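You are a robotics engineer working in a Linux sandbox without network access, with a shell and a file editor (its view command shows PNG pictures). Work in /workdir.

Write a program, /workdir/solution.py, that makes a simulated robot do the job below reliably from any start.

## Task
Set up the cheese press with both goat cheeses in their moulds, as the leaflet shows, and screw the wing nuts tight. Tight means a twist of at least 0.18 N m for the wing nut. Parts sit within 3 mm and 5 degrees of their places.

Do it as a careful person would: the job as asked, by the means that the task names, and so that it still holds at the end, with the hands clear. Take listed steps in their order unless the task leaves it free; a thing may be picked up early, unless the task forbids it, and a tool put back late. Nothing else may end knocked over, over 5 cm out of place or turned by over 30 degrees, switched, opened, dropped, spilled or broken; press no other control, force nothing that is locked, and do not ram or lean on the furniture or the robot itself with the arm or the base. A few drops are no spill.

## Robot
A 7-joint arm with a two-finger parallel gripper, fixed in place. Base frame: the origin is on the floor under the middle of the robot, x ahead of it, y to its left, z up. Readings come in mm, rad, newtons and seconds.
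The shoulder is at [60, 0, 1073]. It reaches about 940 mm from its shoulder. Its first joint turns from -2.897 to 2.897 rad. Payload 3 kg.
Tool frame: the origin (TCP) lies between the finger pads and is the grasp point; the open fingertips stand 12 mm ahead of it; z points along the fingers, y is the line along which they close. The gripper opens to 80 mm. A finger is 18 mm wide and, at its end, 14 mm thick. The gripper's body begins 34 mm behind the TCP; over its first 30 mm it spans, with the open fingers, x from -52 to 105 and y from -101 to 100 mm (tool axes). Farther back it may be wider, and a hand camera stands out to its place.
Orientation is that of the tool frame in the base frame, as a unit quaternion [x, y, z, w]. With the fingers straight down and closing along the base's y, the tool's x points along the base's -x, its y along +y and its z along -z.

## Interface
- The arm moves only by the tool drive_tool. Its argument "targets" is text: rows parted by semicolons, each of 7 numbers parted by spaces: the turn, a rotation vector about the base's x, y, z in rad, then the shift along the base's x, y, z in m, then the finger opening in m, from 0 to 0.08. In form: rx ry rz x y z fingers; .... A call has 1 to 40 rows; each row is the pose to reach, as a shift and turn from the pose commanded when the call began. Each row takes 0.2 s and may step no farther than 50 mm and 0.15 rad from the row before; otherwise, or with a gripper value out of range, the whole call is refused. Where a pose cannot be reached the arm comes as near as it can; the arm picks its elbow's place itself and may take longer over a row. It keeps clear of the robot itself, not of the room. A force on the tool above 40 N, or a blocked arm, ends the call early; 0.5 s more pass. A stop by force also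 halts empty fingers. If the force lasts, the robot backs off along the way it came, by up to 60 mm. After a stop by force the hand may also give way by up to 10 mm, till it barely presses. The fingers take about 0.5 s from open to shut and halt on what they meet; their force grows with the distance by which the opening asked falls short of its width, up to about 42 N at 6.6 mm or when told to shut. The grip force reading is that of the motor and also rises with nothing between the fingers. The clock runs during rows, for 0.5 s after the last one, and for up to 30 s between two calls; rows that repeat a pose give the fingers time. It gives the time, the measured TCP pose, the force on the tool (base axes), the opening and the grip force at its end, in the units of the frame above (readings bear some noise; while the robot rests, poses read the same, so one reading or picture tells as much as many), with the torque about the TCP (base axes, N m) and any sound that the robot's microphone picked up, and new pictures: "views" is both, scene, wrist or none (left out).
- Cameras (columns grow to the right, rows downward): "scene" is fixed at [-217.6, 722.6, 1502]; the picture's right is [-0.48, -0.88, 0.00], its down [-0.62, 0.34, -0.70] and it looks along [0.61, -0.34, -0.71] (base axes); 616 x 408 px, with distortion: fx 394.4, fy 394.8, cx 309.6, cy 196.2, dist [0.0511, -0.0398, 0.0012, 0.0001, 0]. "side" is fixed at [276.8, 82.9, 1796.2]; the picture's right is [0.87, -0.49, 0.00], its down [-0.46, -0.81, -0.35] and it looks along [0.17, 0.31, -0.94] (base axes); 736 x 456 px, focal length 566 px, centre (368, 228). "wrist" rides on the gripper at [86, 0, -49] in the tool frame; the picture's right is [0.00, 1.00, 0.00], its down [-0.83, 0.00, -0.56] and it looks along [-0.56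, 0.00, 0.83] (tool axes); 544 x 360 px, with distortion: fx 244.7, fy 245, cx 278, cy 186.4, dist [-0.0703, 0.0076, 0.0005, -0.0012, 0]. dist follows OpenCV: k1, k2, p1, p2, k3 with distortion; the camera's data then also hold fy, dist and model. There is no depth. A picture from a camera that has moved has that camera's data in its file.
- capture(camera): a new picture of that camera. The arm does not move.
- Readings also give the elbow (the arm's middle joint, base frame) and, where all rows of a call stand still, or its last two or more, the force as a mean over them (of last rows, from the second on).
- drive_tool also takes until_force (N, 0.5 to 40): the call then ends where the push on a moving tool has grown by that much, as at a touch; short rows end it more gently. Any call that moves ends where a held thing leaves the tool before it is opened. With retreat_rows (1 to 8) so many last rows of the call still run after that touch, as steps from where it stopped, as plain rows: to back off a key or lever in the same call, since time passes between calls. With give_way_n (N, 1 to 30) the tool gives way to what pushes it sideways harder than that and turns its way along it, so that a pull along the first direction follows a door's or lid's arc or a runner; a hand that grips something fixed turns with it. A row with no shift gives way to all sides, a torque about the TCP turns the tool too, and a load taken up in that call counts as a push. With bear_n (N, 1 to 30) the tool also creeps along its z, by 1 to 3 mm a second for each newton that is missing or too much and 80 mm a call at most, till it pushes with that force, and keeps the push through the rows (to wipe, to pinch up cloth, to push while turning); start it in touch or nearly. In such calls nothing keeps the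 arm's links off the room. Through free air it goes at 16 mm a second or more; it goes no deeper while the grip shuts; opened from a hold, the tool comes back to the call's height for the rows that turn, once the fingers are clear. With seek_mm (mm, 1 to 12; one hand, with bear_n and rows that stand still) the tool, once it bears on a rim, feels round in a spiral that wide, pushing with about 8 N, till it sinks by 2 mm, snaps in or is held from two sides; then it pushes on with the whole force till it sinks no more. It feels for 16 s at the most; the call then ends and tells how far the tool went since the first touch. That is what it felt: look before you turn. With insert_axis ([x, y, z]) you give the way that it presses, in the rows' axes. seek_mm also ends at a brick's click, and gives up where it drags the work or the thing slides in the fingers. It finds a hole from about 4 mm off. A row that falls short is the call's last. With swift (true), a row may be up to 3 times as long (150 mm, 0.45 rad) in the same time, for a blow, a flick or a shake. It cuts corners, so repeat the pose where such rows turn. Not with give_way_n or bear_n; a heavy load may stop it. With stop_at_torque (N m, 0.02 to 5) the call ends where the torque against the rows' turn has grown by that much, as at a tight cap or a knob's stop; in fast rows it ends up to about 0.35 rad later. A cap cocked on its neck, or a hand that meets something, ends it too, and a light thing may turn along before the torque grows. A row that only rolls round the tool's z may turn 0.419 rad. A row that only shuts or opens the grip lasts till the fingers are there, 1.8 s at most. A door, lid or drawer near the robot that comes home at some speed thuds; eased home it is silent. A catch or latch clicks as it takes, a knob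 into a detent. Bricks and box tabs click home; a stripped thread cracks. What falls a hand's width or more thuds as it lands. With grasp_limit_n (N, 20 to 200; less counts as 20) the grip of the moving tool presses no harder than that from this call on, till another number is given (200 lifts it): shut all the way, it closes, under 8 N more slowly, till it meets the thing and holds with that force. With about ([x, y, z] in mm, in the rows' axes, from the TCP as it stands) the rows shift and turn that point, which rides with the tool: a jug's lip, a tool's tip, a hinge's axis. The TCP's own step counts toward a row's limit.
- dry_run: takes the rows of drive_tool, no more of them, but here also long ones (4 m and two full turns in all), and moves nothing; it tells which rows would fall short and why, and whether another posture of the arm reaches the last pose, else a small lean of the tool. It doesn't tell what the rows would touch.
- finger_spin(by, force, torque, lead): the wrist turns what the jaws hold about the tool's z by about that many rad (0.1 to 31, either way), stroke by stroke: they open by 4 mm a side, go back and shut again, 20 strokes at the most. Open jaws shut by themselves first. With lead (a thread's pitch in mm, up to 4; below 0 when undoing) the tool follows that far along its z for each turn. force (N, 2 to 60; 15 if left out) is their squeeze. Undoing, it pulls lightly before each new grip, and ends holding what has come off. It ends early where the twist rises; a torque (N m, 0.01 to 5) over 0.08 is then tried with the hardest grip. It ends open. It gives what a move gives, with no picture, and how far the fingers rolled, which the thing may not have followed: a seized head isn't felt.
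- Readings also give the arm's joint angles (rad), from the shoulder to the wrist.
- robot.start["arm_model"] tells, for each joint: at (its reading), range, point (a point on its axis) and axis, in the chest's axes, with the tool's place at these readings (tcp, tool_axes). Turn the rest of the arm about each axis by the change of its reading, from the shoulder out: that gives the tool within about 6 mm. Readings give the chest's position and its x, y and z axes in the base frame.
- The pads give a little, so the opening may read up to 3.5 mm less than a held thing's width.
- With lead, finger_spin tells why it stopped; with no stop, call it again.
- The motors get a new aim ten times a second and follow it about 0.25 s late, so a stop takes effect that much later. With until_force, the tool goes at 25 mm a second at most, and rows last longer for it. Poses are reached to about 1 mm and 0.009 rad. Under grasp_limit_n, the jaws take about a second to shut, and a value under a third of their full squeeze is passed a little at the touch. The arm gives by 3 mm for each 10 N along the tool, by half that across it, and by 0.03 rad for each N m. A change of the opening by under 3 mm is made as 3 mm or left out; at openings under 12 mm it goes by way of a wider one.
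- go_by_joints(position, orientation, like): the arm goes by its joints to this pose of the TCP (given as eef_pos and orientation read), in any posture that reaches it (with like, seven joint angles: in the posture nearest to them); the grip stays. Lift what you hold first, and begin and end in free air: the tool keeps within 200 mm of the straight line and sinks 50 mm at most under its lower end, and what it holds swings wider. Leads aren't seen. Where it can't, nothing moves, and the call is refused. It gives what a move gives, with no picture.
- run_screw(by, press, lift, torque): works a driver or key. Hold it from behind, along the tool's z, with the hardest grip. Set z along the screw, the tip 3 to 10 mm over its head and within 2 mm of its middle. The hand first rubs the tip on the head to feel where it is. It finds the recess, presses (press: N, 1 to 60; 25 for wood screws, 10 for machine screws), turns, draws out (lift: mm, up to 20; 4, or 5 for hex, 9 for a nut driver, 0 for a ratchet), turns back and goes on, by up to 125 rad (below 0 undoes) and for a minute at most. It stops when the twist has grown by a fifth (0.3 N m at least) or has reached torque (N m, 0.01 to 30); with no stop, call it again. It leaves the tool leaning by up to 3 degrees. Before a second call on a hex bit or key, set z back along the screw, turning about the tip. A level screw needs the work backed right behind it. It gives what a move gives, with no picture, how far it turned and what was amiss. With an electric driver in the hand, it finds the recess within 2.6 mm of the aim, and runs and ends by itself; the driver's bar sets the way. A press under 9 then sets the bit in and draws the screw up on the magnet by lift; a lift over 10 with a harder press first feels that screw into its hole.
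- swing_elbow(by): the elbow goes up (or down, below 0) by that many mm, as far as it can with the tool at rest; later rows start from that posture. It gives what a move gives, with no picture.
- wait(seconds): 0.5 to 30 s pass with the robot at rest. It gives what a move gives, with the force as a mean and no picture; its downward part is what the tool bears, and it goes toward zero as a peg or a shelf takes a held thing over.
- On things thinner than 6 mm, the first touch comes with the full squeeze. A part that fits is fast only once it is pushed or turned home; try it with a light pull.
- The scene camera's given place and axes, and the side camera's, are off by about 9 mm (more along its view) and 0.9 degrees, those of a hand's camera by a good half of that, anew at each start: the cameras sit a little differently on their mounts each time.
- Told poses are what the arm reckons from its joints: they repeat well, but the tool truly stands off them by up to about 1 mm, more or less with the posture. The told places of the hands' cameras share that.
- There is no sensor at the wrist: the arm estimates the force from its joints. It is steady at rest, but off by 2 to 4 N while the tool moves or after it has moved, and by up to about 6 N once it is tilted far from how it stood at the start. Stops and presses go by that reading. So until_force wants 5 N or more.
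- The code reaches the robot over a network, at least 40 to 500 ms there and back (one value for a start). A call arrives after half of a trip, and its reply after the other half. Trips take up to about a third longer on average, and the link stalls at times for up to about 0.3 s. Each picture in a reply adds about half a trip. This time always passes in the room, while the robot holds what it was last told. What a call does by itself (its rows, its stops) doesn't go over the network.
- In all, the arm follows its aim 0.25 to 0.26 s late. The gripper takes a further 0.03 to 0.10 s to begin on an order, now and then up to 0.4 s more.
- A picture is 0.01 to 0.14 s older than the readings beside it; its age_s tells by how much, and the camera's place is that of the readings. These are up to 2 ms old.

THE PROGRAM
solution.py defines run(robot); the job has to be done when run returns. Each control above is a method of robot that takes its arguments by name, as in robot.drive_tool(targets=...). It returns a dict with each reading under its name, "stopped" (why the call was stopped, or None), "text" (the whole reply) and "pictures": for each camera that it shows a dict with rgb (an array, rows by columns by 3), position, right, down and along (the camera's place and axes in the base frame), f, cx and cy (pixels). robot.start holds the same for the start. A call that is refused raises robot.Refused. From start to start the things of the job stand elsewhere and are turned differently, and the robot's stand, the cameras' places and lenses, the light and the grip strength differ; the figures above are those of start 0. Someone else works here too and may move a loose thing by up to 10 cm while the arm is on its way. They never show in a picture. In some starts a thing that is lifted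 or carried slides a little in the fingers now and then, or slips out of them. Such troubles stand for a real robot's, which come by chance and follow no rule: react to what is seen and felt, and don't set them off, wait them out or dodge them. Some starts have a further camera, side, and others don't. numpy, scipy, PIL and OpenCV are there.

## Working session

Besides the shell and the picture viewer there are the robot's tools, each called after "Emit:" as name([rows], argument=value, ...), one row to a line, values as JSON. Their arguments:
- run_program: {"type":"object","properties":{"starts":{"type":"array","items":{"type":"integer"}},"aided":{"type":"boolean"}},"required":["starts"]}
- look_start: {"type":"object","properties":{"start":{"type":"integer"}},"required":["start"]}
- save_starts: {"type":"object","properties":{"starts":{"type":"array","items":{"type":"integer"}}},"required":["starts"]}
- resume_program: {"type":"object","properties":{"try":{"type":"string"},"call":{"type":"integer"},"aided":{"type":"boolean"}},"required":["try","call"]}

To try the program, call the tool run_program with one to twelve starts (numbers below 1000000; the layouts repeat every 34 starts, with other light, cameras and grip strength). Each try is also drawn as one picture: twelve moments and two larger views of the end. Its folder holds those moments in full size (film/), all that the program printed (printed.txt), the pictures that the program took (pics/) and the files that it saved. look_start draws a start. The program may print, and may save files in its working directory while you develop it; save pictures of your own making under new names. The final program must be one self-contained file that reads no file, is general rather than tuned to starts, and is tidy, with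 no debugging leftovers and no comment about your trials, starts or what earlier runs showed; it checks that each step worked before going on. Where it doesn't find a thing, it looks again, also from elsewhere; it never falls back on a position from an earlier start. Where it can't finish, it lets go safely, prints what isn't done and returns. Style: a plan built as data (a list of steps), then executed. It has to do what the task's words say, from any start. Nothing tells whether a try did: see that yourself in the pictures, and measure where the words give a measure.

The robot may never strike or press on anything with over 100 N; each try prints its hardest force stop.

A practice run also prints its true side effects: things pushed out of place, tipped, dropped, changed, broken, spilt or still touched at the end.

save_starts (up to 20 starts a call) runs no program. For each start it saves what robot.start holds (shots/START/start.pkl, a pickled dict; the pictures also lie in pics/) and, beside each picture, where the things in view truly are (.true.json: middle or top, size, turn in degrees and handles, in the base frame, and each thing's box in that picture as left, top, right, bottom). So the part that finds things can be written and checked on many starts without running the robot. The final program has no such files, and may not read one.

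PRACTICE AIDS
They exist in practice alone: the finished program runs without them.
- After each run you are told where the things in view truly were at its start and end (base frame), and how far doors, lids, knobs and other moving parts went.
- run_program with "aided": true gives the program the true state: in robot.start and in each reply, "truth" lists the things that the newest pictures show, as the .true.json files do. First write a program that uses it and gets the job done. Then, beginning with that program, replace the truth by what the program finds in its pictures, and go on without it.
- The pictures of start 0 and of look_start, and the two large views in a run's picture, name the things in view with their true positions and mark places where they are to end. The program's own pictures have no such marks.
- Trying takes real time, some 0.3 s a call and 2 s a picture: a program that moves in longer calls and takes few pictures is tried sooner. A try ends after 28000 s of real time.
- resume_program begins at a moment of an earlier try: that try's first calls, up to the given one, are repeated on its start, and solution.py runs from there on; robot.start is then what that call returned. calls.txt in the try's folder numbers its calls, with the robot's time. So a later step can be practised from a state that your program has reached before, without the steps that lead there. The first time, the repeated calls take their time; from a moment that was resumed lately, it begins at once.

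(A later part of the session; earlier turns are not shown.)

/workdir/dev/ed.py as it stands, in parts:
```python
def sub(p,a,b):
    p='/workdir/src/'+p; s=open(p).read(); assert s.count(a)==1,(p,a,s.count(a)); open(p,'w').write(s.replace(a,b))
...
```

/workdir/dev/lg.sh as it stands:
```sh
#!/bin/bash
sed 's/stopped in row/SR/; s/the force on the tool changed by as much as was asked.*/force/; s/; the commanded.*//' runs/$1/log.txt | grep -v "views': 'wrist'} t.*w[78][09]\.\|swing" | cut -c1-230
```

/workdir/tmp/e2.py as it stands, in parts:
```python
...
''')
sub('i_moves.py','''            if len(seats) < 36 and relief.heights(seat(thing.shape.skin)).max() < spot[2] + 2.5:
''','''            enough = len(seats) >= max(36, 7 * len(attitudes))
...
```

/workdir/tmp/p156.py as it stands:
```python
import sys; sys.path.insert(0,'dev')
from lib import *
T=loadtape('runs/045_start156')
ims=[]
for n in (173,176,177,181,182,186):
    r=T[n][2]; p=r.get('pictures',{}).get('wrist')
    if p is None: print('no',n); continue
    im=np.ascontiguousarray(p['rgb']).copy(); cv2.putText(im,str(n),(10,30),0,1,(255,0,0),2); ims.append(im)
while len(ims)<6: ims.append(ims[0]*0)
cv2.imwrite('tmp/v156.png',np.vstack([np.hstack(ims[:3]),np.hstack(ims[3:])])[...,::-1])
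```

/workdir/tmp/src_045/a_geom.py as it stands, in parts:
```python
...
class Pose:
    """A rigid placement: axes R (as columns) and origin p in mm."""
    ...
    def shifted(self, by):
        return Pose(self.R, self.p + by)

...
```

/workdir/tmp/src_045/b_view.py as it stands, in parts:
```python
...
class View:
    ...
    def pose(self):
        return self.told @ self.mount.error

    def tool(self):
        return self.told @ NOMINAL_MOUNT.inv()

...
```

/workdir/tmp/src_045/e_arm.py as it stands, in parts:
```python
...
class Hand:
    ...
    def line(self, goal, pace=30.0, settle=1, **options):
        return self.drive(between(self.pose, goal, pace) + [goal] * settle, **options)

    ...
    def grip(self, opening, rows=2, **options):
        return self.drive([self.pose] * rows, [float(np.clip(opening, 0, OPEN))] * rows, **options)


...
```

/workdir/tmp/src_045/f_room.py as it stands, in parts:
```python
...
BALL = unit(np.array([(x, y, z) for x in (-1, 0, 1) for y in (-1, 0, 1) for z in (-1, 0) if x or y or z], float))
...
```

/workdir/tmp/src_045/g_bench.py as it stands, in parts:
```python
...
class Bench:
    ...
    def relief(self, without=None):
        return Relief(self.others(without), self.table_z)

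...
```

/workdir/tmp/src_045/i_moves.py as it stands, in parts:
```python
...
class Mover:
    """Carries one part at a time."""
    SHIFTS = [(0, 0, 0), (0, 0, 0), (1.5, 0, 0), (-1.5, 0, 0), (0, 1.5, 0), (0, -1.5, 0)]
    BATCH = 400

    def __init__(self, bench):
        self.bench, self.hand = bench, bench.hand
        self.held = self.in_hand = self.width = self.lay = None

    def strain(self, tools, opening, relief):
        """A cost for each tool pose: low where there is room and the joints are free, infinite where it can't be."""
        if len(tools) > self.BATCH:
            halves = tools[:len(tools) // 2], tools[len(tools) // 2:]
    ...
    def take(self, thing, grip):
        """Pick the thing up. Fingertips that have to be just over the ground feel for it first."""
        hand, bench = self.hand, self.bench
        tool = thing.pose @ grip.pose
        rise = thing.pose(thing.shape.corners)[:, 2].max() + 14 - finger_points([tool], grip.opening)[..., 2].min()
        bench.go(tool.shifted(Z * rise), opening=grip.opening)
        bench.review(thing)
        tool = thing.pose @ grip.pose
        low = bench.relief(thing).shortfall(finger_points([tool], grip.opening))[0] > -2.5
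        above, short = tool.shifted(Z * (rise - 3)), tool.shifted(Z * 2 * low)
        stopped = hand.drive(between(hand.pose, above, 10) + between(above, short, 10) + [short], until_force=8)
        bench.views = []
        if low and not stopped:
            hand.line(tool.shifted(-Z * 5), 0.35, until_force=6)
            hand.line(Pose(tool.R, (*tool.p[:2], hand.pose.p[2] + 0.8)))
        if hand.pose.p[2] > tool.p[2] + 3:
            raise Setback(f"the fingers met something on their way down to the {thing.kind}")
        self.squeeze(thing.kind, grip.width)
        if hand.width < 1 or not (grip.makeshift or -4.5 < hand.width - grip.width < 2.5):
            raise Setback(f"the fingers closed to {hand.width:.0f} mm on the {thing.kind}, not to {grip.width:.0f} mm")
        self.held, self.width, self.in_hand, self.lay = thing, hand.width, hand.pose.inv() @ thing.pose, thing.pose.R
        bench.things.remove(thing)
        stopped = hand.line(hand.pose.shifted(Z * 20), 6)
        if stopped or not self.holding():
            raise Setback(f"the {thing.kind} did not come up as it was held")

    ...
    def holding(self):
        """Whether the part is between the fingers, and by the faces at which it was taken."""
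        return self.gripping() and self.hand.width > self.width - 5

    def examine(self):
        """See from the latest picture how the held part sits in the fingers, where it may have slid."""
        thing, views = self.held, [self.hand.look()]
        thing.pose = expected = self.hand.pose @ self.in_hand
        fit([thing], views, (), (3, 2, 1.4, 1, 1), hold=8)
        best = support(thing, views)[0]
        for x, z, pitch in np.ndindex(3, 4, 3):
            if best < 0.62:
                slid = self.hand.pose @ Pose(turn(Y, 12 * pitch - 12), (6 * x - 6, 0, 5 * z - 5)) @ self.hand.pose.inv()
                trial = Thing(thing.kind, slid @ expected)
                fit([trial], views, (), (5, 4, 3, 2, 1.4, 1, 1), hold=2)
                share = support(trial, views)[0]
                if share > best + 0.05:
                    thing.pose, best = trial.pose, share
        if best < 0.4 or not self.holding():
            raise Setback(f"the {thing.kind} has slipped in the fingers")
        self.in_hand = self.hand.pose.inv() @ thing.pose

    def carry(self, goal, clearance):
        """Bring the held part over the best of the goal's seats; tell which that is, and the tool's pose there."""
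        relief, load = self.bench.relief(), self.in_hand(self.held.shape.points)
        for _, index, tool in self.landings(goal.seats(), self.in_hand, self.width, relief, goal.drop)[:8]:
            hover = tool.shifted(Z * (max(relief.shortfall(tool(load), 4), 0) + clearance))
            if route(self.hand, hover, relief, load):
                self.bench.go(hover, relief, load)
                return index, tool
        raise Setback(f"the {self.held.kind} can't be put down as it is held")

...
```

View /workdir/tmp/v156.png

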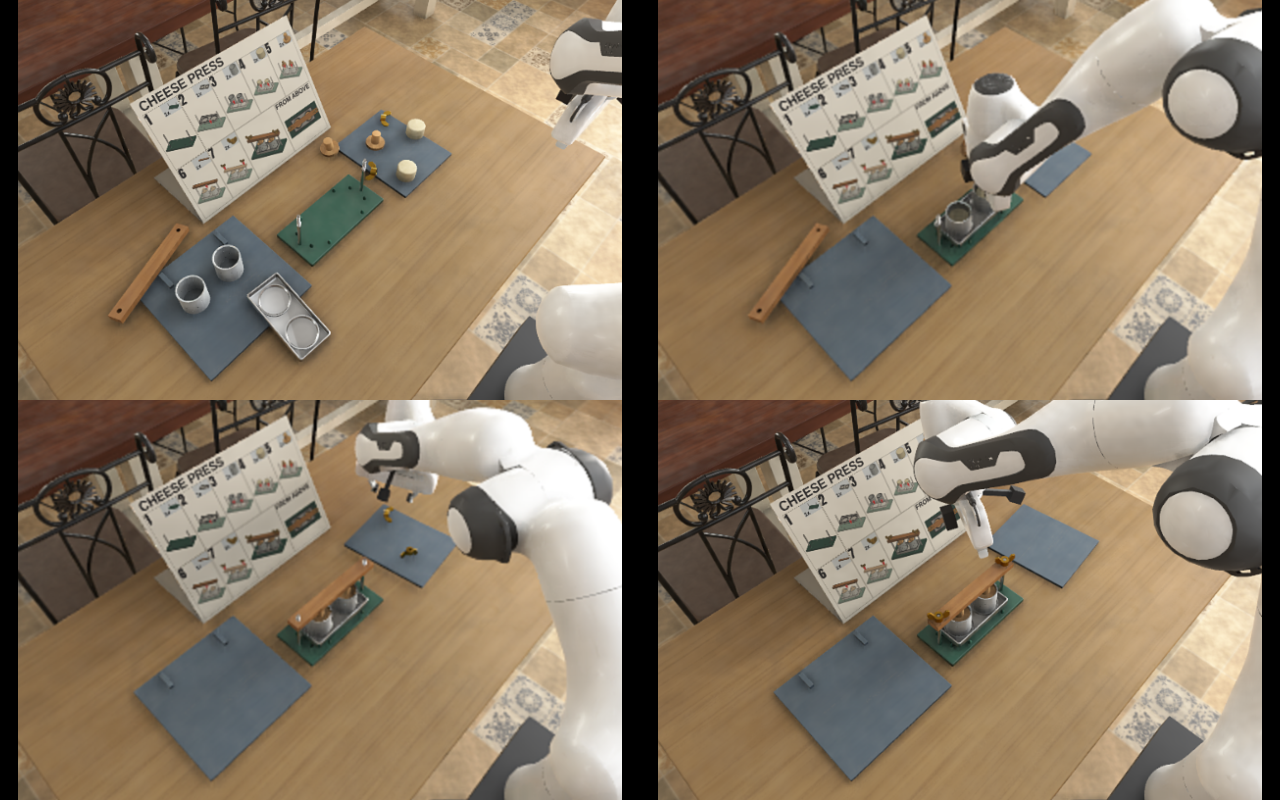

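```bash
cd /workdir && sed -i "s#loadtape('runs/045#loadtape('045#" tmp/p156.py && python3 tmp/p156.py
```

```text
(no output)
```

View /workdir/tmp/v156.png

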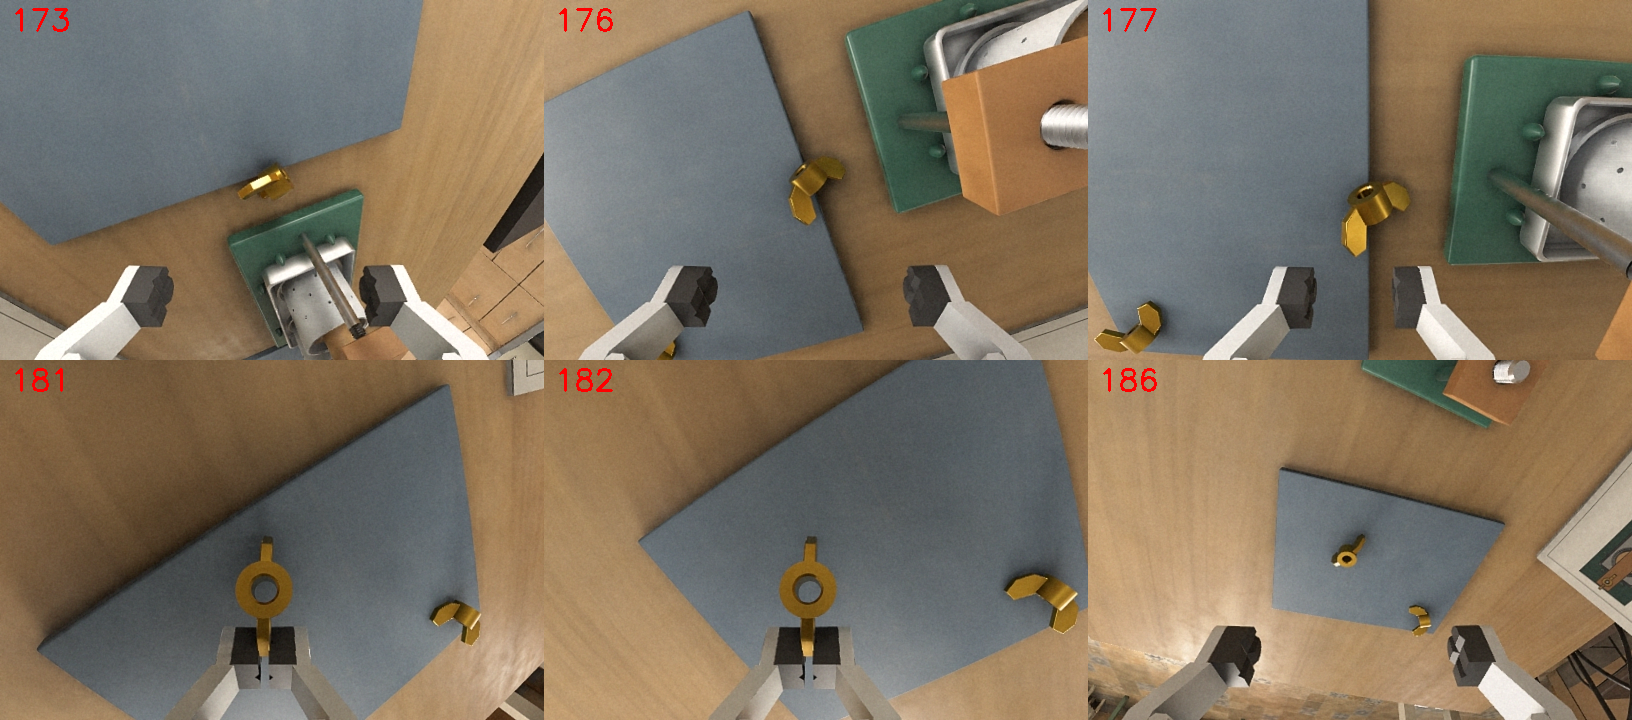

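```bash
cd /workdir && cat runs/045_start160/printed.txt; dev/lg.sh 045_start160 | grep "CHOOSE\|SETBACK\|NOCHOICE\|grasp_limit" | cut -c1-160 | head -40; grep -n "NUT_\|^BAR_H\|^MOULD_H" src/c_shapes.py src/a_geom.py | head; cat src/j_screw.py
```

```text
The nut took a twist of 0.43 N m.
The nut took a twist of 0.49 N m.
The press is set up and both nuts are tight.
 288 CHOOSE pan final w2 o14 c0.0  lean 8
 301 #16 drive 2 {'grasp_limit_n': 200} t95 [422.3 145.1 758.4] F[-0.6 2.1 -1.9] M0.04 w2.9 g26.8 q3 -0.32 q7 -0.52 
 374 CHOOSE mould final w56 o70 c1.0  lean 0
 385 #33 drive 2 {'grasp_limit_n': 20} t140 [565.0 124.0 797.1] F[-1.8 2.3 -2.2] M0.15 w55.8 g18.2 q3 0.23 q7 -1.50 
 430 CHOOSE mould final w56 o70 c1.0  lean 0
 446 #51 drive 2 {'grasp_limit_n': 20} t184 [534.1 288.7 796.8] F[-0.5 3.4 1.0] M0.20 w55.4 g16.2 q3 0.26 q7 -1.13 
 492 CHOOSE cheese final w46 o60 c1.0  lean 1
 537 CHOOSE cheese final w46 o60 c1.0  lean 1
 645 CHOOSE follower final w22 o36 c1.0  lean 0
 660 #100 drive 2 {'grasp_limit_n': 200} t338 [595.8 -263.9 786.0] F[1.9 1.2 -1.0] M-0.01 w20.9 g27.1 q3 0.30 q7 -2.20 
 715 CHOOSE follower final w22 o36 c1.0  lean 1
 726 #111 drive 2 {'grasp_limit_n': 200} t373 [604.1 -432.7 786.9] F[2.2 1.4 -0.9] M0.31 w20.9 g27.0 q3 -0.10 q7 0.57 
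 787 CHOOSE bar final w31 o45 c2.9  lean 5
 803 #124 drive 2 {'grasp_limit_n': 200} t416 [686.6 189.3 770.1] F[2.1 1.0 -0.6] M0.30 w29.5 g26.8 q3 0.19 q7 -1.18 
 851 CHOOSE nut final w45 o65 c4.5  lean 0
 871 #137 drive 2 {'grasp_limit_n': 200} t456 [611.4 -350.4 762.0] F[-0.2 0.0 -0.4] M0.18 w43.6 g26.6 q3 0.13 q7 -2.06 
 911 CHOOSE nut final w46 o66 c2.0  lean 15
 925 #148 drive 2 {'grasp_limit_n': 200} t495 [525.5 -463.6 761.1] F[1.1 1.6 -0.2] M0.13 w45.0 g26.8 q3 0.22 q7 -2.63 
 974 #160 drive 2 {'grasp_limit_n': 200} t530 [525.6 17.1 873.3] F[1.6 0.5 -0.5] M0.31 w18.4 g27.1 q3 0.97 q7 -2.10 
 987 #163 drive 2 {'grasp_limit_n': 200} t537 [525.4 17.4 872.3] F[1.3 -1.5 -0.8] M0.04 w18.4 g27.2 q3 0.97 q7 -2.08 
 999 #166 drive 2 {'grasp_limit_n': 200} t545 [525.4 17.3 871.6] F[1.8 -0.6 2.1] M0.15 w18.4 g27.1 q3 0.96 q7 -2.08 
1011 #169 drive 2 {'grasp_limit_n': 200} t552 [525.6 17.1 871.5] F[0.1 3.3 -1.0] M0.05 w18.4 g26.7 q3 0.95 q7 -2.09 
1025 #172 drive 2 {'grasp_limit_n': 200} t560 [525.5 17.7 870.4] F[2.1 2.2 0.1] M0.03 w18.4 g27.3 q3 0.94 q7 -2.09 
1039 #175 drive 2 {'grasp_limit_n': 200} t567 [525.5 17.3 870.0] F[-0.1 3.4 -2.0] M0.11 w18.4 g26.5 q3 0.95 q7 -2.08 
1053 #178 drive 2 {'grasp_limit_n': 200} t575 [525.4 17.4 869.6] F[0.2 -0.6 -2.2] M0.17 w18.4 g27.3 q3 0.94 q7 -2.09 
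1067 #181 drive 2 {'grasp_limit_n': 200} t582 [525.2 17.5 868.7] F[-0.8 0.1 -0.4] M0.19 w18.4 g27.2 q3 0.93 q7 -2.08 
1081 #184 drive 2 {'grasp_limit_n': 200} t590 [525.5 17.7 868.6] F[-0.5 -1.0 0.2] M0.11 w18.4 g26.5 q3 0.88 q7 -2.10 
1095 #187 drive 2 {'grasp_limit_n': 200} t598 [525.5 17.2 867.4] F[0.8 -0.2 -1.0] M0.04 w18.4 g27.1 q3 0.86 q7 -2.10 
1110 #190 drive 2 {'grasp_limit_n': 200} t605 [525.4 17.5 866.9] F[0.6 0.9 -1.9] M0.17 w18.4 g27.1 q3 0.87 q7 -2.10 
1125 #193 drive 2 {'grasp_limit_n': 200} t613 [525.2 17.4 866.5] F[0.2 -1.7 0.9] M0.16 w18.4 g27.0 q3 0.86 q7 -2.11 
1172 #203 drive 2 {'grasp_limit_n': 200} t647 [538.4 -186.7 873.1] F[0.7 1.5 -1.2] M0.16 w18.4 g27.2 q3 0.52 q7 -0.77 
1183 #206 drive 2 {'grasp_limit_n': 200} t653 [538.8 -186.7 872.5] F[-1.1 -1.6 -0.8] M0.27 w18.4 g26.8 q3 0.74 q7 -2.09 
1196 #209 drive 2 {'grasp_limit_n': 200} t661 [538.6 -186.2 872.1] F[0.3 1.2 -1.4] M0.12 w18.4 g26.3 q3 0.74 q7 -2.08 
1209 #212 drive 2 {'grasp_limit_n': 200} t668 [538.8 -186.6 871.4] F[1.9 2.7 -2.2] M0.13 w18.4 g27.1 q3 0.74 q7 -2.08 
1221 #215 drive 2 {'grasp_limit_n': 200} t676 [538.8 -186.6 871.0] F[0.5 0.4 -0.1] M0.11 w18.4 g26.7 q3 0.73 q7 -2.09 
1234 #218 drive 2 {'grasp_limit_n': 200} t684 [538.7 -186.5 870.7] F[-0.2 0.5 -0.7] M0.24 w18.4 g26.9 q3 0.73 q7 -2.08 
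1245 #221 drive 2 {'grasp_limit_n': 200} t691 [538.7 -186.7 869.6] F[0.3 1.1 -1.2] M0.20 w18.4 g27.0 q3 0.73 q7 -2.08 
1259 #224 drive 2 {'grasp_limit_n': 200} t699 [538.9 -187.2 869.5] F[2.4 1.5 -2.2] M0.31 w18.4 g26.7 q3 0.73 q7 -2.09 
1271 #227 drive 2 {'grasp_limit_n': 200} t707 [538.6 -186.5 868.3] F[-1.5 0.2 0.7] M0.39 w18.4 g26.8 q3 0.67 q7 -2.10 
1283 #230 drive 2 {'grasp_limit_n': 200} t714 [538.7 -186.5 867.9] F[0.8 -0.2 -0.2] M0.21 w18.4 g27.7 q3 0.68 q7 -2.10 
src/c_shapes.py:9:NUT_ROLL, NUT_SLUMP = 17.8, 125.0    # how a nut lies: rolled onto one wing tip, or tilted onto both
src/c_shapes.py:10:MOULD_H, CHEESE_H, FOLLOWER_H, BAR_H = 55.0, 34.0, 40.0, 14.0
src/c_shapes.py:65:                2, tumbles=(0, 90, NUT_SLUMP, 165)),


# ---------------------------------------------------------------- turning the nuts

class Screwer:
    """Turns a nut on its rod in strokes of half a turn, holding its boss from above."""
    WOUND_BACK, CLEAR_OF_WINGS, BOSS, OVER_FOOT = 135.0, 56.0, 18.5, 15.2
    TIGHT = 0.42    # N m: enough over the 0.18 asked for to outweigh the noise of the arm's readings

    def __init__(self, bench):
        self.bench, self.hand = bench, bench.hand
        self.start = self.at = self.aim = None
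        self.idle_twists = []

    def pose(self, at):
        """The tool's pose so many degrees into a stroke, following the thread."""
        return Pose(self.start.R @ turn(Z, at), self.start.p - Z * THREAD_PITCH * at / 360)

    def roll(self, to, pace):
        return [self.pose(at) for at in np.linspace(self.at, to, int(np.ceil(abs(to - self.at) / pace)) + 1)[1:]]

    def move(self, poses, openings=None, **options):
        stopped = self.hand.drive(poses, openings, self.aim, **options)
        self.aim = self.hand.pose if stopped else poses[-1]
        return stopped

    def seize(self, nut):
        hand = self.hand
        self.start = hand.arm.upright_at(nut.pose(Z * self.OVER_FOOT), self.WOUND_BACK)
        self.at = (heading(self.start.R[:, 0]) - heading(nut.pose.R[:, 0]) + 20) % 180 - 20
        self.start.p[2] += THREAD_PITCH * self.at / 360
        self.aim = self.pose(self.at)
        self.bench.go(self.aim.shifted(Z * 36), opening=self.CLEAR_OF_WINGS)
        self.bench.review(nut)
        self.bench.views = []
        self.start.p[:2] = nut.pose(Z * 9)[:2]
        self.aim = self.pose(self.at)
        if hand.line(self.aim, 10, until_force=8):
            raise Setback("the fingers met something on their way down to the nut")
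        self.close()

    def close(self):
        self.idle_twists.append(self.hand.twist)
        self.hand.grip(0, grasp_limit_n=200)
        if abs(self.hand.width - self.BOSS) > 2.5:
            raise Setback(f"the fingers closed to {self.hand.width:.0f} mm, not on the nut's boss")

    def wind_back(self):
        self.start, self.at = self.start.shifted(-Z * THREAD_PITCH / 2), self.at - 180
        back = [Pose(self.start.R @ turn(Z, at), self.pose(self.at).p) for at in self.at + np.arange(7, -1, -1) * 22.5]
        rows = [self.aim] + back + back[-1:]
        if self.move(rows, [self.CLEAR_OF_WINGS] * len(rows)):
            raise Setback("the hand could not turn back around the nut")
        self.close()

    def turn(self, degrees, pace, twist):
        """Turn on by that much, at so many degrees a row; tell whether the twist grew by that much first."""
        while degrees > 0.5:
            if self.at > 179:
                self.wind_back()
            to = min(self.at + degrees, 180)
            rows = self.roll(to, pace)[:39]
            stopped = self.move(rows + rows[-1:], stop_at_torque=twist)
            reached = (heading((self.start.R.T @ self.aim.R)[:, 0]) + 90) % 360 - 90
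            degrees, self.at = degrees - (reached - self.at), reached
            if stopped and "torque" not in stopped:
                raise Setback(f"the nut could not be turned ({stopped})")
            if stopped:
                return True
        return False

    def tighten(self):
        """Turn on in ever smaller steps till three of them in a row have taken the twist of a tight nut."""
        twists, turned = [0.0] * 3, 0
        while np.mean(twists[-3:]) < self.TIGHT or min(twists[-3:]) < self.TIGHT / 2:
            if turned > 1440:
                raise Setback("the nut turns without getting tight")
            step = np.interp(max(twists[-2:]), (0.12, 0.2, self.TIGHT), (60, 24, 8))
            stopped = self.turn(step, 6, 0.7)
            twists.append(self.TIGHT if stopped else self.hand.twist - np.median(self.idle_twists))
            turned += step
        return np.mean(twists[-3:])

    def release(self, nut):
        """Let go, and note that the nut has come along with the fingers."""
        nut.pose = Pose(turn(Z, heading(self.aim.R[:, 0])), self.aim.p - Z * self.OVER_FOOT)
        self.move([self.aim] * 2, [self.CLEAR_OF_WINGS] * 2)
        self.hand.line(self.hand.pose.shifted(Z * 40), 12)
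```

```bash
cd /workdir && cat src/g_bench.py; cat dev/ed.py; cat build.sh mkfull.sh mkrest.sh
```

```text
# ---------------------------------------------------------------- what stands where

INVENTORY = {"base": 1, "leaflet": 1, "mould": 2, "cheese": 2, "pan": 1, "follower": 2, "bar": 1, "nut": 2,
             "mould board": 1, "curd board": 1}


class Bench:
    """The things on the table, kept up to date from the hand camera's pictures."""
    SWEEPS = [([], 0, 0, False), ([(-300, 60), (0, 90), (290, 70)], 70, 10, False),
              ([(-380, 150), (-330, -120), (0, -140), (330, -120), (380, 150)], -30, 10, False), ([], 0, 0, True)]

    def __init__(self, hand):
        self.hand, self.arm, self.palette = hand, hand.arm, Palette()
        self.things, self.views, self.table_z = [], [], TABLE_Z
        self.base = None

    def of_kind(self, kind):
        return [t for t in self.things if t.kind == kind]

    def others(self, thing):
        return [t for t in self.things if t is not thing]

    def relief(self, without=None):
        return Relief(self.others(without), self.table_z)

    def ground(self, p):
        """A level pose on the table under p, turned as the press is."""
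        return Pose(turn(Z, heading(self.base.pose.R[:, 0])), (p[0], p[1], self.table_z))

    def go(self, goal, relief=None, load=None, opening=None):
        """Move to the goal and take a picture there."""
        self.hand.opening = self.hand.opening if opening is None else opening
        way = route(self.hand, goal, relief or self.relief(), load)
        if way is None:
            raise Setback("there is no clear way for the hand")
        stopped = self.hand.drive(way + [goal], views="wrist")
        if stopped:
            raise Setback(f"the hand was stopped on its way ({stopped})")
        self.hand.raise_elbow()
        self.views.append(self.hand.look())
        return self.views[-1]

    def look_at(self, target, distance, relief=None, unlike=(), subject=None, along=(0, 0, 0)):
        """Take a picture of the target from about that far.

        It is best taken from another side than the poses in unlike, with the subject in sight, and along that line."""
        relief = relief or self.relief()
        poses = [viewpoint(self.arm, target, distance * k, yaw, lean) for k in (1, 1.25, 1.6, 2.1)
                 for yaw in range(-80, 190, 20) for lean in (-20, 0, 20, 40)]
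        joints, slack, room = relief.postures(self.arm, poses)
        eyes = np.array([pose(NOMINAL_MOUNT.p) for pose in poses]) - target
        costs = np.linalg.norm(eyes, axis=1) / distance * 2 + 0.25 * np.abs(joints - self.hand.joints).max(1)
        costs += 4 * (0.72 - unit(eyes)[:, 2]).clip(0) - 4 * np.abs(unit(eyes) @ along)
        for pose in unlike:
            costs += 6 * (unit(eyes) @ unit(pose(NOMINAL_MOUNT.p) - target) - 0.7).clip(0)
        clear = (slack > 0.2) & (room >= 18) & (relief.finger_room(poses, OPEN, np.inf) >= 18)
        order = [i for i in np.argsort(costs) if clear[i]]
        if subject:
            points = subject.pose(subject.shape.core)
            shown = {i: unhidden(points, eyes[i] + target, self.others(subject)).mean() for i in order[:40]}
            order = sorted(shown, key=lambda i: costs[i] - 3 * shown[i])
        for i in order[:6]:
            if route(self.hand, poses[i], relief):
                return self.go(poses[i], relief, opening=OPEN)
        raise Setback("there is no place to look from")

    def overlook(self, zones, yaw, lean):
        """Take a picture of each zone from above everything."""
        ceiling = Relief([], self.table_z, LEAFLET_H)
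        for zone in sorted(zones, key=lambda z: np.linalg.norm(z - self.hand.pose.p)):
            poses = [viewpoint(self.arm, zone, distance, yaw, lean) for distance in range(300, 640, 10)]
            slack = self.arm.solve(poses)[1]
            high = [pose for pose, s in zip(poses, slack) if pose.p[2] > self.table_z + LEAFLET_H + 42 and s > 0.05]
            relief = self.relief() if self.of_kind("leaflet") else ceiling
            if high and route(self.hand, high[0], relief):
                self.go(high[0], relief, opening=OPEN)

    def find_base(self):
        ceiling = Relief([], self.table_z, LEAFLET_H)
        self.hand.line(self.hand.pose.shifted(Z * max(1100 - self.hand.pose.p[2], 1)))
        for azimuth, radius in ((15, 430), (-25, 480), (55, 480), (15, 620), (-70, 430), (100, 430)):
            spot = self.arm.shoulder * (1, 1, 0) + turn(Z, azimuth) @ X * radius
            self.go(self.arm.upright_at(spot + Z * 1130), ceiling)
            middle = Pose(turn(Z, azimuth), spot * 1.1 + Z * TABLE_Z)
            for base in Search("base", self.views[-2:], [], self.palette, middle, (380, 560)).find(1):
                away = base.pose.R[:, 1] @ (base.pose.p - self.arm.shoulder) > 0
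                base.pose = Pose(turn(Z, heading(base.pose.R[:, 0]) + 180 * (not away)), (*base.pose.p[:2], TABLE_Z))
                return base
        raise Setback("the press's base is nowhere to be seen")

    def survey(self):
        """Find the base, learn on it how the camera sits, and find everything else."""
        self.base = self.find_base()
        self.things = [self.base]
        zones = self.base.pose([(-290, 40, 0), (0, 40, 0), (270, 50, 0)])
        self.overlook(zones, 0, 0)
        self.overlook(zones, 140, 20)
        fit([self.base], self.views, reaches=(20, 16, 12, 9, 6, 4, 3, 2), mount=self.hand.mount)
        self.palette.adapt(self.base, self.views)
        self.complete(["leaflet"])
        far_views, close = list(self.views), []
        relief = Relief(self.things, self.table_z, LOOSE_HEIGHT if self.of_kind("leaflet") else LEAFLET_H)
        for _ in range(3):
            close.append(self.look_at(self.base.pose(Z * 45), 210, relief, [view.tool() for view in close]))
        fit([self.base], self.views, reaches=(8, 6, 4, 3, 2, 2, 1.5, 1, 1), mount=self.hand.mount)
        self.base.quality = support(self.base, close)[0]
        if not self.base.sure():
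            raise Setback("the pictures of the base do not agree with one another")
        self.views = far_views
        self.complete(INVENTORY)

    def missing(self, kind):
        return INVENTORY[kind] - sum(t.sure() for t in self.of_kind(kind))

    def search(self, kinds, middle, reach, wide=False):
        """Search the latest pictures for what is missing or doubtful of these kinds."""
        for kind in filter(self.missing, kinds):
            sure, doubtful = ([t for t in self.things if t.sure() == state] for state in (True, False))
            search = Search(kind, self.views[-9:], sure, self.palette, self.ground(middle), reach, wide)
            wanted = {other: self.missing(other) for other in INVENTORY}
            self.things = sure + likeliest(search.find(wanted[kind]) + doubtful, wanted)

    def complete(self, kinds):
        """Search the pictures for what is missing of these kinds, and take more of them while anything is."""
        for zones, yaw, lean, wide in self.SWEEPS:
            if any(map(self.missing, kinds)):
                self.overlook([self.base.pose((u, v, 0)) for u, v in zones], yaw, lean)
                self.search(kinds, self.base.pose(Y * 40), (570, 330), wide)

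    def refit(self, thing, hold, held):
        """Fit a thing to the pictures, and tell how well the latest bears it out (None: it does not show there)."""
        others = self.others(thing) + list(held)
        if support(thing, self.views[-1:], others)[1] < 2 * thing.shape.radius:
            return None
        trial, before = Thing(thing.kind, thing.pose), thing.pose
        fit([trial], best_views(thing, self.views), others, (3, 2, 1.4, 1, 1), hold)
        share = support(trial, self.views[-1:], others)[0]
        if share > 0.35:
            for moved in [thing] + [t for t in self.others(thing) if thing is self.base and self.on_base(t)]:
                moved.pose = trial.pose @ before.inv() @ moved.pose
        return share

    def on_base(self, thing):
        return (np.abs(self.base.pose.inv()(thing.centre())[:2]) < (120, 55)).all()

    def review(self, thing, hold=3.0, held=()):
        """Check in the latest picture that the thing is where it was."""
        share = self.refit(thing, hold, held)
        if share is not None and share < 0.4:
            thing.quality = 0.0
            raise Setback(f"the {thing.kind} is not where it was")

    def inspect(self, thing):
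        """Look at a thing closely from two sides, and tell whether it is about where it was."""
        self.views = []
        for _ in range(2):
            self.look_at(thing.centre(), 130 + 0.6 * thing.shape.radius, None, [v.tool() for v in self.views], thing)
        if self.on_base(thing):
            self.refit(self.base, 20, ())
        kind, centre = KINDS[thing.kind], thing.centre()
        if kind.sections and (thing.pose.tilt() < 40 or not kind.tumbles):
            likely = leanings(thing.kind, thing.pose)
        else:
            likely = [thing.pose] + attitudes(thing.kind, centre, kind.tumbles)
        for poses in [likely] + [all_attitudes(thing.kind, centre)] * bool(kind.tumbles):
            found = best_fit(thing.kind, poses, self.views, self.others(thing), self.palette)
            if found.sure():
                swapped = thing.kind == "mould" and found.pose.R[:, 2] @ thing.pose.R[:, 2] < 0
                thing.pose, thing.quality = found.reversed() if swapped else found.pose, found.quality
                empty = all(np.linalg.norm(other.centre() - thing.centre()) > 25 for other in self.of_kind("cheese"))
                if thing.kind == "mould" and empty and not self.find_mouth(thing):
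                    self.look_at(thing.centre(), 150, subject=thing, along=thing.pose.R[:, 2])
                    self.find_mouth(thing)
                return True
        return False

    def find_mouth(self, mould):
        """Both ends of a mould have one outline, but drain holes show in the open one. Tell whether an end was seen."""
        disc = [(x, y, MOULD_H) for x, y in product(np.arange(-20, 20.1, 0.8), repeat=2) if np.hypot(x, y) < 20]
        ends = mould.pose, mould.reversed()
        for view, (near, far) in product(self.views, (ends, ends[::-1])):
            facing = angle(view.pose().p - near(Z * MOULD_H), near.R[:, 2]) < 66
            if facing and view.unobstructed(near(disc), self.others(mould)).all():
                mould.pose = near if view.specks(near(disc)).max() > 0.075 else far
                return True
        return False

    def refind(self, thing):
        """Look for a thing that is not where it was: nearby first, then everywhere."""
        print(f"Looking for the {thing.kind} again.")
        self.things, self.views = self.others(thing), []
        twins = [t for t in self.of_kind(thing.kind) if t.sure()]
        try:
            relief = Relief(self.things, self.table_z, LOOSE_HEIGHT)
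            for _ in range(3):
                self.look_at(thing.centre(), 270, relief, [view.tool() for view in self.views])
            for wide in (False, True):
                self.search([thing.kind], thing.centre(), [150 + thing.shape.radius] * 2, wide)
            self.complete([thing.kind])
        finally:
            found = [t for t in self.of_kind(thing.kind) if t.quality and t not in twins][:1]
            self.things = [t for t in self.things if t not in found] + [thing]
        if not found or np.hypot(*(found[0].centre() - self.arm.shoulder)[:2]) > REACH:
            raise Setback(f"the {thing.kind} is nowhere to be seen within reach")
        thing.pose = found[0].pose

    def locate(self, thing):
        """Bring a thing's pose up to date, wherever it has got to."""
        known, last, thing.quality = thing.quality, thing.pose, 0.0
        if not (known and self.inspect(thing)):
            self.refind(thing)
            if not self.inspect(thing):
                thing.pose = last
                raise Setback(f"what looked like the {thing.kind} is not it")

    def clearings(self, thing, relief):
        """Level spots beside and before the press, those near the thing and within easy reach first."""
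        spots = self.base.pose([(x, y, 0) for x in range(-360, 361, 30) for y in range(-90, 91, 30)])
        disc = [turn(Z, bearing) @ X * radius for radius in range(0, 49, 8) for bearing in range(0, 360, 15)]
        heights = relief.heights(spots[:, None] + disc)
        spots[:, 2] = heights[..., 0].mean(1)
        level = heights[..., 3].max(1) - heights[..., 0].min(1) < 2.5
        spots = spots[level & (spots[:, 2] < self.table_z + BOARD_H + 3)]
        hands = [[self.arm.upright_at(spot + Z * 16, yaw) for spot in spots] for yaw in (0, 90)]
        cramped = sum(relief.postures(self.arm, poses)[2] < 9 for poses in hands if poses)
        reach = np.linalg.norm((spots - self.arm.shoulder)[:, :2], axis=1)
        way = np.linalg.norm(spots - thing.pose.p, axis=1)
        return spots[np.argsort(way + 3 * (np.abs(reach - 560) - 120).clip(0) + 400 * cramped)]
def sub(p,a,b):
    p='/workdir/src/'+p; s=open(p).read(); assert s.count(a)==1,(p,a,s.count(a)); open(p,'w').write(s.replace(a,b))
def block(p,a,b,new):
    p='/workdir/src/'+p; s=open(p).read(); i=s.index(a); j=s.index(b,i) if b else len(s); open(p,'w').write(s[:i]+new+s[j:])
#!/bin/bash
cd /workdir; cat src/[a-y]_*.py ${1:-src/z_run.py} > solution.py
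#!/bin/bash
cd /workdir; cat src/z_run.py dev/trace.py dev/full.py > tmp/main.py; ./build.sh tmp/main.py; (cd tmp; python3 -c "import sys; sys.path.insert(0,'..'); import solution"); date -u
#!/bin/bash
cd /workdir; cat src/z_run.py dev/trace.py dev/rest.py > tmp/main.py; ./build.sh tmp/main.py; (cd tmp; python3 -c "import sys; sys.path.insert(0,'..'); import solution"); date -u
```

```bash
cd /workdir && cat > tmp/e1.py <<'E'
import sys; sys.path.insert(0,'dev')
from ed import *
sub('i_moves.py','''            hand.line(tool.shifted(-Z * 5), 0.35, until_force=6)
            hand.line(Pose(tool.R, (*tool.p[:2], hand.pose.p[2] + 0.8)))
''','''            hand.line(tool.shifted(-Z * 5), 0.35, until_force=6)
            touch = hand.pose.p[2]
            for _ in range(3):
                if hand.pose.p[2] < touch + 0.35:
                    hand.line(Pose(tool.R, (*tool.p[:2], hand.pose.p[2] + 0.7)))
''')
sub('i_moves.py','''        if hand.width < 1 or not (grip.makeshift or -4.5 < hand.width - grip.width < 2.5):
''','''        self.askew = not -4.5 < hand.width - grip.width < 2.5
        if hand.width < 1 or (self.askew and not grip.makeshift):
''')
sub('i_moves.py','''        self.held = self.in_hand = self.width = self.lay = None
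''','''        self.held = self.in_hand = self.width = self.lay = None
        self.askew = False    # whether the held part may sit in the fingers quite otherwise than in_hand tells
''')
sub('i_moves.py','''        if best < 0.4 or not self.holding():
            raise''','''        self.askew = best < 0.4 or not self.holding()
        if self.askew:
            raise''')
sub('i_moves.py','''        relief, load = self.bench.relief(), self.in_hand(self.held.shape.points)
''','''        relief, load = self.bench.relief(), self.in_hand(self.held.shape.points)
        if self.askew:
            load = np.vstack([load, -BALL * self.OVERHANG])
''')
sub('i_moves.py','''    BATCH = 400
''','''    BATCH, OVERHANG = 400, 48.0
''')
E
python3 tmp/e1.py && awk 'length>120' src/*.py; cat dev/rest.py; cat tmp/resume.json; ls runs/045_start156/state*
```

```text
# ---- dev only: go on from a saved state (tmp/resume.json: start -> [run, call, number of steps])
import json as _js
def run(robot):
    start=_os.getcwd().split('start')[-1].split('_')[0]; opts=_js.load(open('/workdir/tmp/resume.json'))[start]
    import re as _re
    def when(o):
        L=open(f'/workdir/runs/{o[0]}_start{start}/log.txt').read(); return abs(float(_re.search(r'#%d .*? t(\d+) '%o[1],L)[1])-robot.start['time_s'])
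    d,n,count=min(opts,key=when) if isinstance(opts[0],list) else opts
    rec,job,S=load_state(robot,f'/workdir/runs/{d}_start{start}/state_{n}.pkl')
    first=[s[0] for s in PLAN].index(S['step'])
    try:
        for what,action,*a in PLAN[first:first+count]:
            for _ in range(4):
                log('STEP',what,'call',rec.n)
                if not job.mover.held: save_state(rec,job,str(rec.n),step=what)
                if guarded(rec,what,action,job,*a): break
                guarded(rec,'free the hand',job.mover.recover)
            else: break
    except Exception:
        import traceback; print(traceback.format_exc()[-900:])
    log('END',[(t['name'][-4:],t['centre'],t['tilt']) for t in rec.truth]); rec.save()
{"142":["042",271,1]}
runs/045_start156/state_109.pkl
runs/045_start156/state_131.pkl
runs/045_start156/state_142.pkl
runs/045_start156/state_15.pkl
runs/045_start156/state_155.pkl
runs/045_start156/state_172.pkl
runs/045_start156/state_185.pkl
runs/045_start156/state_212.pkl
runs/045_start156/state_238.pkl
runs/045_start156/state_284.pkl
runs/045_start156/state_328.pkl
runs/045_start156/state_33.pkl
runs/045_start156/state_351.pkl
runs/045_start156/state_364.pkl
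runs/045_start156/state_367.pkl
runs/045_start156/state_48.pkl
runs/045_start156/state_59.pkl
runs/045_start156/state_76.pkl
runs/045_start156/state_91.pkl
```

```bash
cd /workdir && echo '{"156":["045",172,2]}' > tmp/resume.json && ./mkrest.sh
```

```text
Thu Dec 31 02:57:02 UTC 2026
```

Emit:
resume_program(try="045_start156", call=172)

```text
start 156: the program ran to its end; ended at 710 s after 71 calls; force stops 0; side effects: none; picture: runs/046_start156/film.png
truly, at the start (base frame, mm): cheese press base middle [600.0, -25.0, 802.0], turned -90.0 degrees; whey pan middle [501.0, 206.0, 756.0], turned 176.0 degrees; cheese mould middle [659.0, 310.0, 775.0], turned -90.0 degrees; fresh goat cheese middle [556.0, -240.0, 765.0], turned -90.0 degrees; wooden follower middle [748.0, -172.0, 764.0], turned -177.0 degrees; cheese mould middle [663.0, 219.0, 775.0], turned -26.0 degrees; fresh goat cheese middle [625.0, -368.0, 765.0], turned 139.0 degrees; wooden follower middle [675.0, -268.0, 768.0], turned 92.0 degrees; pressure bar middle [777.0, 331.0, 754.0], turned 112.0 degrees; wing nut middle [619.0, -187.0, 756.0], turned 120.0 degrees; wing nut middle [710.0, -352.0, 757.0], turned -60.0 degrees; curd board middle [631.0, -285.0, 744.0], turned -90.0 degrees
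truly, at the end (base frame, mm): cheese press base middle [600.0, -25.0, 802.0], turned -90.0 degrees; whey pan middle [601.0, -25.0, 764.0], turned 90.0 degrees; cheese mould middle [601.0, -67.0, 786.0], turned -140.0 degrees; fresh goat cheese middle [601.0, 17.0, 780.0], turned -68.0 degrees; wooden follower middle [601.0, -67.0, 817.0], turned -91.0 degrees; cheese mould middle [601.0, 17.0, 786.0], turned 121.0 degrees; fresh goat cheese middle [601.0, -67.0, 780.0], turned -109.0 degrees; wooden follower middle [601.0, 17.0, 817.0], turned 29.0 degrees; pressure bar middle [601.0, -25.0, 844.0], turned -90.0 degrees; wing nut middle [601.0, -127.0, 870.0], turned 15.0 degrees; wing nut middle [600.0, 77.0, 871.0], turned 15.0 degrees; curd board middle [629.0, -287.0, 744.0], turned -89.0 degrees; cheese press leaflet middle [895.0, -25.0, 873.0], turned -90.0 degrees; mould board middle [641.0, 255.0, 748.0], turned -90.0 degrees
Trying to set a wing nut on the left rod: the nut can't be put down as it now sits in the fingers.
Looking for the nut again.
Looking for the nut again.
```

```bash
cd /workdir && dev/lg.sh 046_start156 | cut -c1-175 | head -70
```

```text
 378 STEP set a wing nut on the left rod call 172
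 388 INSPECT nut True q0.79 [618.5 -188.0 756.3] d[0.3 -0.1 0.4] r[0.2 -0.1 0.9] tilt 97 roll -37 
 391 CHOOSE nut rest w15 o35 c3.1 makeshift lean 15
 396 #177 drive 3 {'views': 'wrist'} t492 [629.3 -198.3 799.2] F[1.5 -0.4 -2.0] M-0.02 w34.9 g0.1 q3 -0.07 q7 -0.09 
 396 REFIT nut q0.89 d[-0.0 -0.1 0.1] r[-0.2 0.3 -0.1] 
 397 #178 drive 5 {'until_force': 8} t495 [630.5 -197.5 770.9] F[1.7 -1.1 -1.7] M0.16 w34.9 g0.0 q3 -0.06 q7 -0.08 
 398 #179 drive 2 {'grasp_limit_n': 200} t496 [630.8 -197.3 772.6] F[3.5 0.8 1.6] M-0.06 w3.6 g44.7 q3 -0.06 q7 -0.09 
 400 #180 drive 5  t498 [630.3 -197.9 791.1] F[2.0 -0.3 -2.3] M0.00 w3.6 g43.5 q3 -0.07 q7 -0.08 
 407 #181 drive 22 {'views': 'wrist'} t503 [583.7 -271.4 799.4] F[2.8 0.9 -0.8] M0.06 w3.6 g43.8 q3 0.15 q7 0.45 
 408 EXAM q0.79 d[10.6 -0.5 -10.2] r[8.7 14.8 9.9]
 408 SETBACK the nut can't be put down as it now sits in the fingers
 417 #182 drive 30 {'views': 'wrist'} t511 [644.9 -251.2 801.3] F[1.7 0.3 -2.0] M-0.08 w3.6 g44.1 q3 0.15 q7 -1.46 
 422 #183 drive 40 {'until_force': 7} t515 [645.0 -250.2 788.4] F[2.5 1.8 -0.6] M0.32 w3.6 g43.9 q3 0.14 q7 -1.46 SR 17: force
 424 #184 drive 2  t516 [645.0 -250.2 788.4] F[2.8 1.5 -1.0] M0.32 w29.6 g0.0 q3 0.14 q7 -1.46 
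 425 #185 drive 6  t518 [644.7 -250.2 848.6] F[1.1 -0.6 -1.5] M0.06 w29.6 g0.1 q3 0.16 q7 -1.46 
 425 STEP set a wing nut on the left rod call 185
 439 REFOUND nut q0.00 [644.3 -259.2 759.8] tilt 179 roll 0
 448 INSPECT nut True q0.86 [644.8 -259.6 760.1] d[0.2 -0.3 0.3] r[-0.1 -1.4 -0.2] tilt 179 roll -1 
 457 INSPECT nut True q0.83 [709.3 -352.6 757.2] d[0.2 -1.3 -0.6] r[-3.9 1.3 -1.6] tilt 90 roll 18 
 458 CHOOSE nut final w45 o65 c4.6  lean 0
 463 #195 drive 15 {'views': 'wrist'} t557 [705.8 -354.2 792.9] F[1.3 0.2 -1.0] M0.16 w64.9 g0.0 q3 -0.09 q7 -1.09 
 463 REFIT nut q0.85 d[-0.1 0.1 -0.2] r[0.5 -0.3 0.1] 
 465 #196 drive 5 {'until_force': 8} t560 [706.6 -354.7 762.9] F[2.2 0.2 -0.2] M0.16 w64.9 g0.1 q3 -0.08 q7 -1.09 
 469 #197 drive 21 {'until_force': 6} t564 [706.6 -354.9 760.0] F[1.9 0.2 0.1] M0.38 w64.9 g0.0 q3 -0.08 q7 -1.10 SR 21: force
 470 #198 drive 2  t566 [706.7 -354.9 760.0] F[2.1 0.3 -0.4] M0.38 w64.9 g0.0 q3 -0.08 q7 -1.10 
 471 #199 drive 2  t567 [706.2 -354.1 760.8] F[1.8 0.7 -0.3] M0.23 w64.9 g0.1 q3 -0.08 q7 -1.10 
 472 #200 drive 2 {'grasp_limit_n': 200} t568 [706.1 -354.1 760.8] F[1.8 0.9 -0.1] M0.23 w42.7 g43.1 q3 -0.08 q7 -1.10 
 474 #201 drive 5  t570 [706.0 -354.1 781.1] F[2.0 1.2 -2.2] M0.10 w42.7 g42.4 q3 -0.08 q7 -1.10 
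 482 #202 drive 27 {'views': 'wrist'} t577 [600.4 80.0 887.4] F[0.8 1.3 -0.8] M0.45 w42.7 g42.8 q3 -0.18 q7 -0.59 
 482 EXAM q0.83 d[0.6 0.4 -0.5] r[0.3 0.2 0.2]
 482 REFIT base None d[0.0 0.0 0.0] r[0.0 0.0 0.0] 
 483 #203 drive 1  t578 [600.4 80.1 887.7] F[-0.2 1.8 -0.8] M0.50 w42.7 g42.7 q3 -0.18 q7 -0.59 
 486 #204 drive 7 {'until_force': 8.0} t580 [600.2 80.5 874.5] F[1.3 1.6 -0.4] M0.25 w42.7 g42.9 q3 -0.17 q7 -0.58 
 486 LETGO gap 0.1 lean 90
 487 #205 drive 2  t582 [600.2 80.5 874.5] F[1.6 1.3 -0.2] M0.24 w53.6 g0.0 q3 -0.17 q7 -0.58 
 488 #206 drive 5 {'views': 'wrist'} t583 [600.0 79.9 919.6] F[0.2 2.2 -2.4] M0.31 w53.6 g0.0 q3 -0.18 q7 -0.63 
 488 REFIT nut q0.81 d[-0.3 0.3 -0.1] r[0.0 0.2 -0.8] 
 488 SEATED nut -1 True q0.83 [-0.3 -0.3 -0.1] tilt 0.3
 488 STEP set a wing nut on the right rod call 206
 498 INSPECT nut True q0.85 [644.8 -259.4 759.7] d[-0.0 0.0 -0.3] r[0.4 0.2 -0.1] tilt 179 roll -1 
 514 CHOOSE nut rest w46 o66 c2.3  lean 15
 526 #211 drive 21 {'views': 'wrist'} t616 [645.9 -260.5 799.9] F[2.6 -0.9 -2.3] M0.18 w65.6 g0.1 q3 0.31 q7 -2.49 
 526 REFIT nut q0.89 d[0.0 -0.0 0.6] r[0.3 0.6 0.1] 
 528 #212 drive 6 {'until_force': 8} t618 [646.0 -261.2 765.4] F[1.5 -0.5 -1.7] M0.09 w65.6 g0.0 q3 0.30 q7 -2.50 
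 532 #213 drive 21 {'until_force': 6} t623 [645.8 -260.4 761.9] F[1.1 -0.6 -0.2] M0.16 w65.6 g0.5 q3 0.30 q7 -2.50 SR 20: force
 533 #214 drive 2  t624 [645.7 -260.9 762.4] F[1.6 0.1 -0.7] M0.12 w65.6 g0.5 q3 0.30 q7 -2.49 
 535 #215 drive 2 {'grasp_limit_n': 200} t626 [645.6 -260.9 762.4] F[1.0 0.1 -1.1] M0.10 w44.5 g44.1 q3 0.30 q7 -2.49 
 537 #216 drive 5  t628 [645.5 -260.5 782.3] F[2.2 0.4 -1.9] M0.08 w44.5 g43.7 q3 0.30 q7 -2.49 
 547 #217 drive 33 {'views': 'wrist'} t635 [631.8 -266.4 773.5] F[2.5 1.8 -3.0] M0.22 w44.5 g43.8 q3 -0.12 q7 0.56 
 547 EXAM q0.85 d[-0.2 -0.1 -0.1] r[0.1 1.2 1.4]
 548 #218 drive 1  t636 [632.0 -266.3 773.6] F[3.1 1.2 -2.3] M0.25 w44.5 g43.8 q3 -0.12 q7 0.54 
 552 #219 drive 11 {'until_force': 8.0} t639 [631.7 -265.9 763.7] F[2.0 1.5 0.7] M0.03 w44.5 g44.4 q3 -0.12 q7 0.54 SR 11: force
 552 LETGO gap 5.2 lean 39
 554 #220 drive 2  t640 [631.7 -266.0 763.8] F[3.0 0.5 0.0] M0.05 w55.4 g0.2 q3 -0.12 q7 0.54 
 555 #221 drive 5 {'views': 'wrist'} t642 [632.3 -265.6 808.5] F[1.9 1.7 -1.0] M0.06 w55.6 g0.1 q3 -0.13 q7 0.56 
 569 INSPECT nut False q0.00 [631.4 -265.1 756.4] d[0.0 0.0 0.0] r[0.0 0.0 0.0] tilt 125 roll 0 
 585 REFOUND nut q0.00 [635.1 -272.6 757.1] tilt 89 roll 19
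 594 INSPECT nut True q0.86 [635.5 -272.8 757.3] d[0.3 -0.2 0.4] r[-0.8 -0.8 -0.4] tilt 91 roll 18 
 596 CHOOSE nut final w45 o65 c4.7  lean 0
 603 #229 drive 22 {'views': 'wrist'} t684 [633.1 -265.3 792.6] F[2.7 0.1 -2.0] M0.09 w64.6 g0.0 q3 0.36 q7 -2.06 
 604 REFIT nut q0.91 d[0.1 0.1 0.1] r[0.5 -0.3 0.2] 
 606 #232 drive 5 {'until_force': 8} t688 [633.7 -264.9 763.7] F[1.8 -0.3 -0.6] M0.21 w64.6 g0.0 q3 0.23 q7 -2.13 
 610 #233 drive 22 {'until_force': 6} t692 [633.7 -265.3 760.2] F[1.5 0.2 -1.2] M0.27 w64.6 g0.2 q3 0.23 q7 -2.14 SR 20: force
 611 #234 drive 2  t694 [634.9 -264.7 760.6] F[2.6 0.6 0.1] M0.21 w64.6 g0.1 q3 0.24 q7 -2.14 
 613 #235 drive 2 {'grasp_limit_n': 200} t695 [634.4 -265.2 760.7] F[2.2 0.5 -1.4] M0.15 w42.7 g43.4 q3 0.24 q7 -2.15 
 615 #236 drive 5  t697 [634.2 -265.0 780.3] F[2.8 -1.3 -0.9] M-0.13 w42.7 g43.9 q3 0.25 q7 -2.15 
 622 #237 drive 23 {'views': 'wrist'} t702 [602.3 -130.4 891.4] F[0.0 2.1 -1.4] M0.05 w42.7 g43.9 q3 0.65 q7 -2.38 
 625 EXAM q0.86 d[0.6 -0.6 -0.3] r[0.4 0.5 1.5]
 625 REFIT base None d[0.0 0.0 0.0] r[0.0 0.0 0.0] 
 626 #240 drive 1  t705 [601.2 -130.2 890.9] F[1.3 2.1 -2.6] M0.21 w42.7 g43.2 q3 0.21 q7 -2.54 
```

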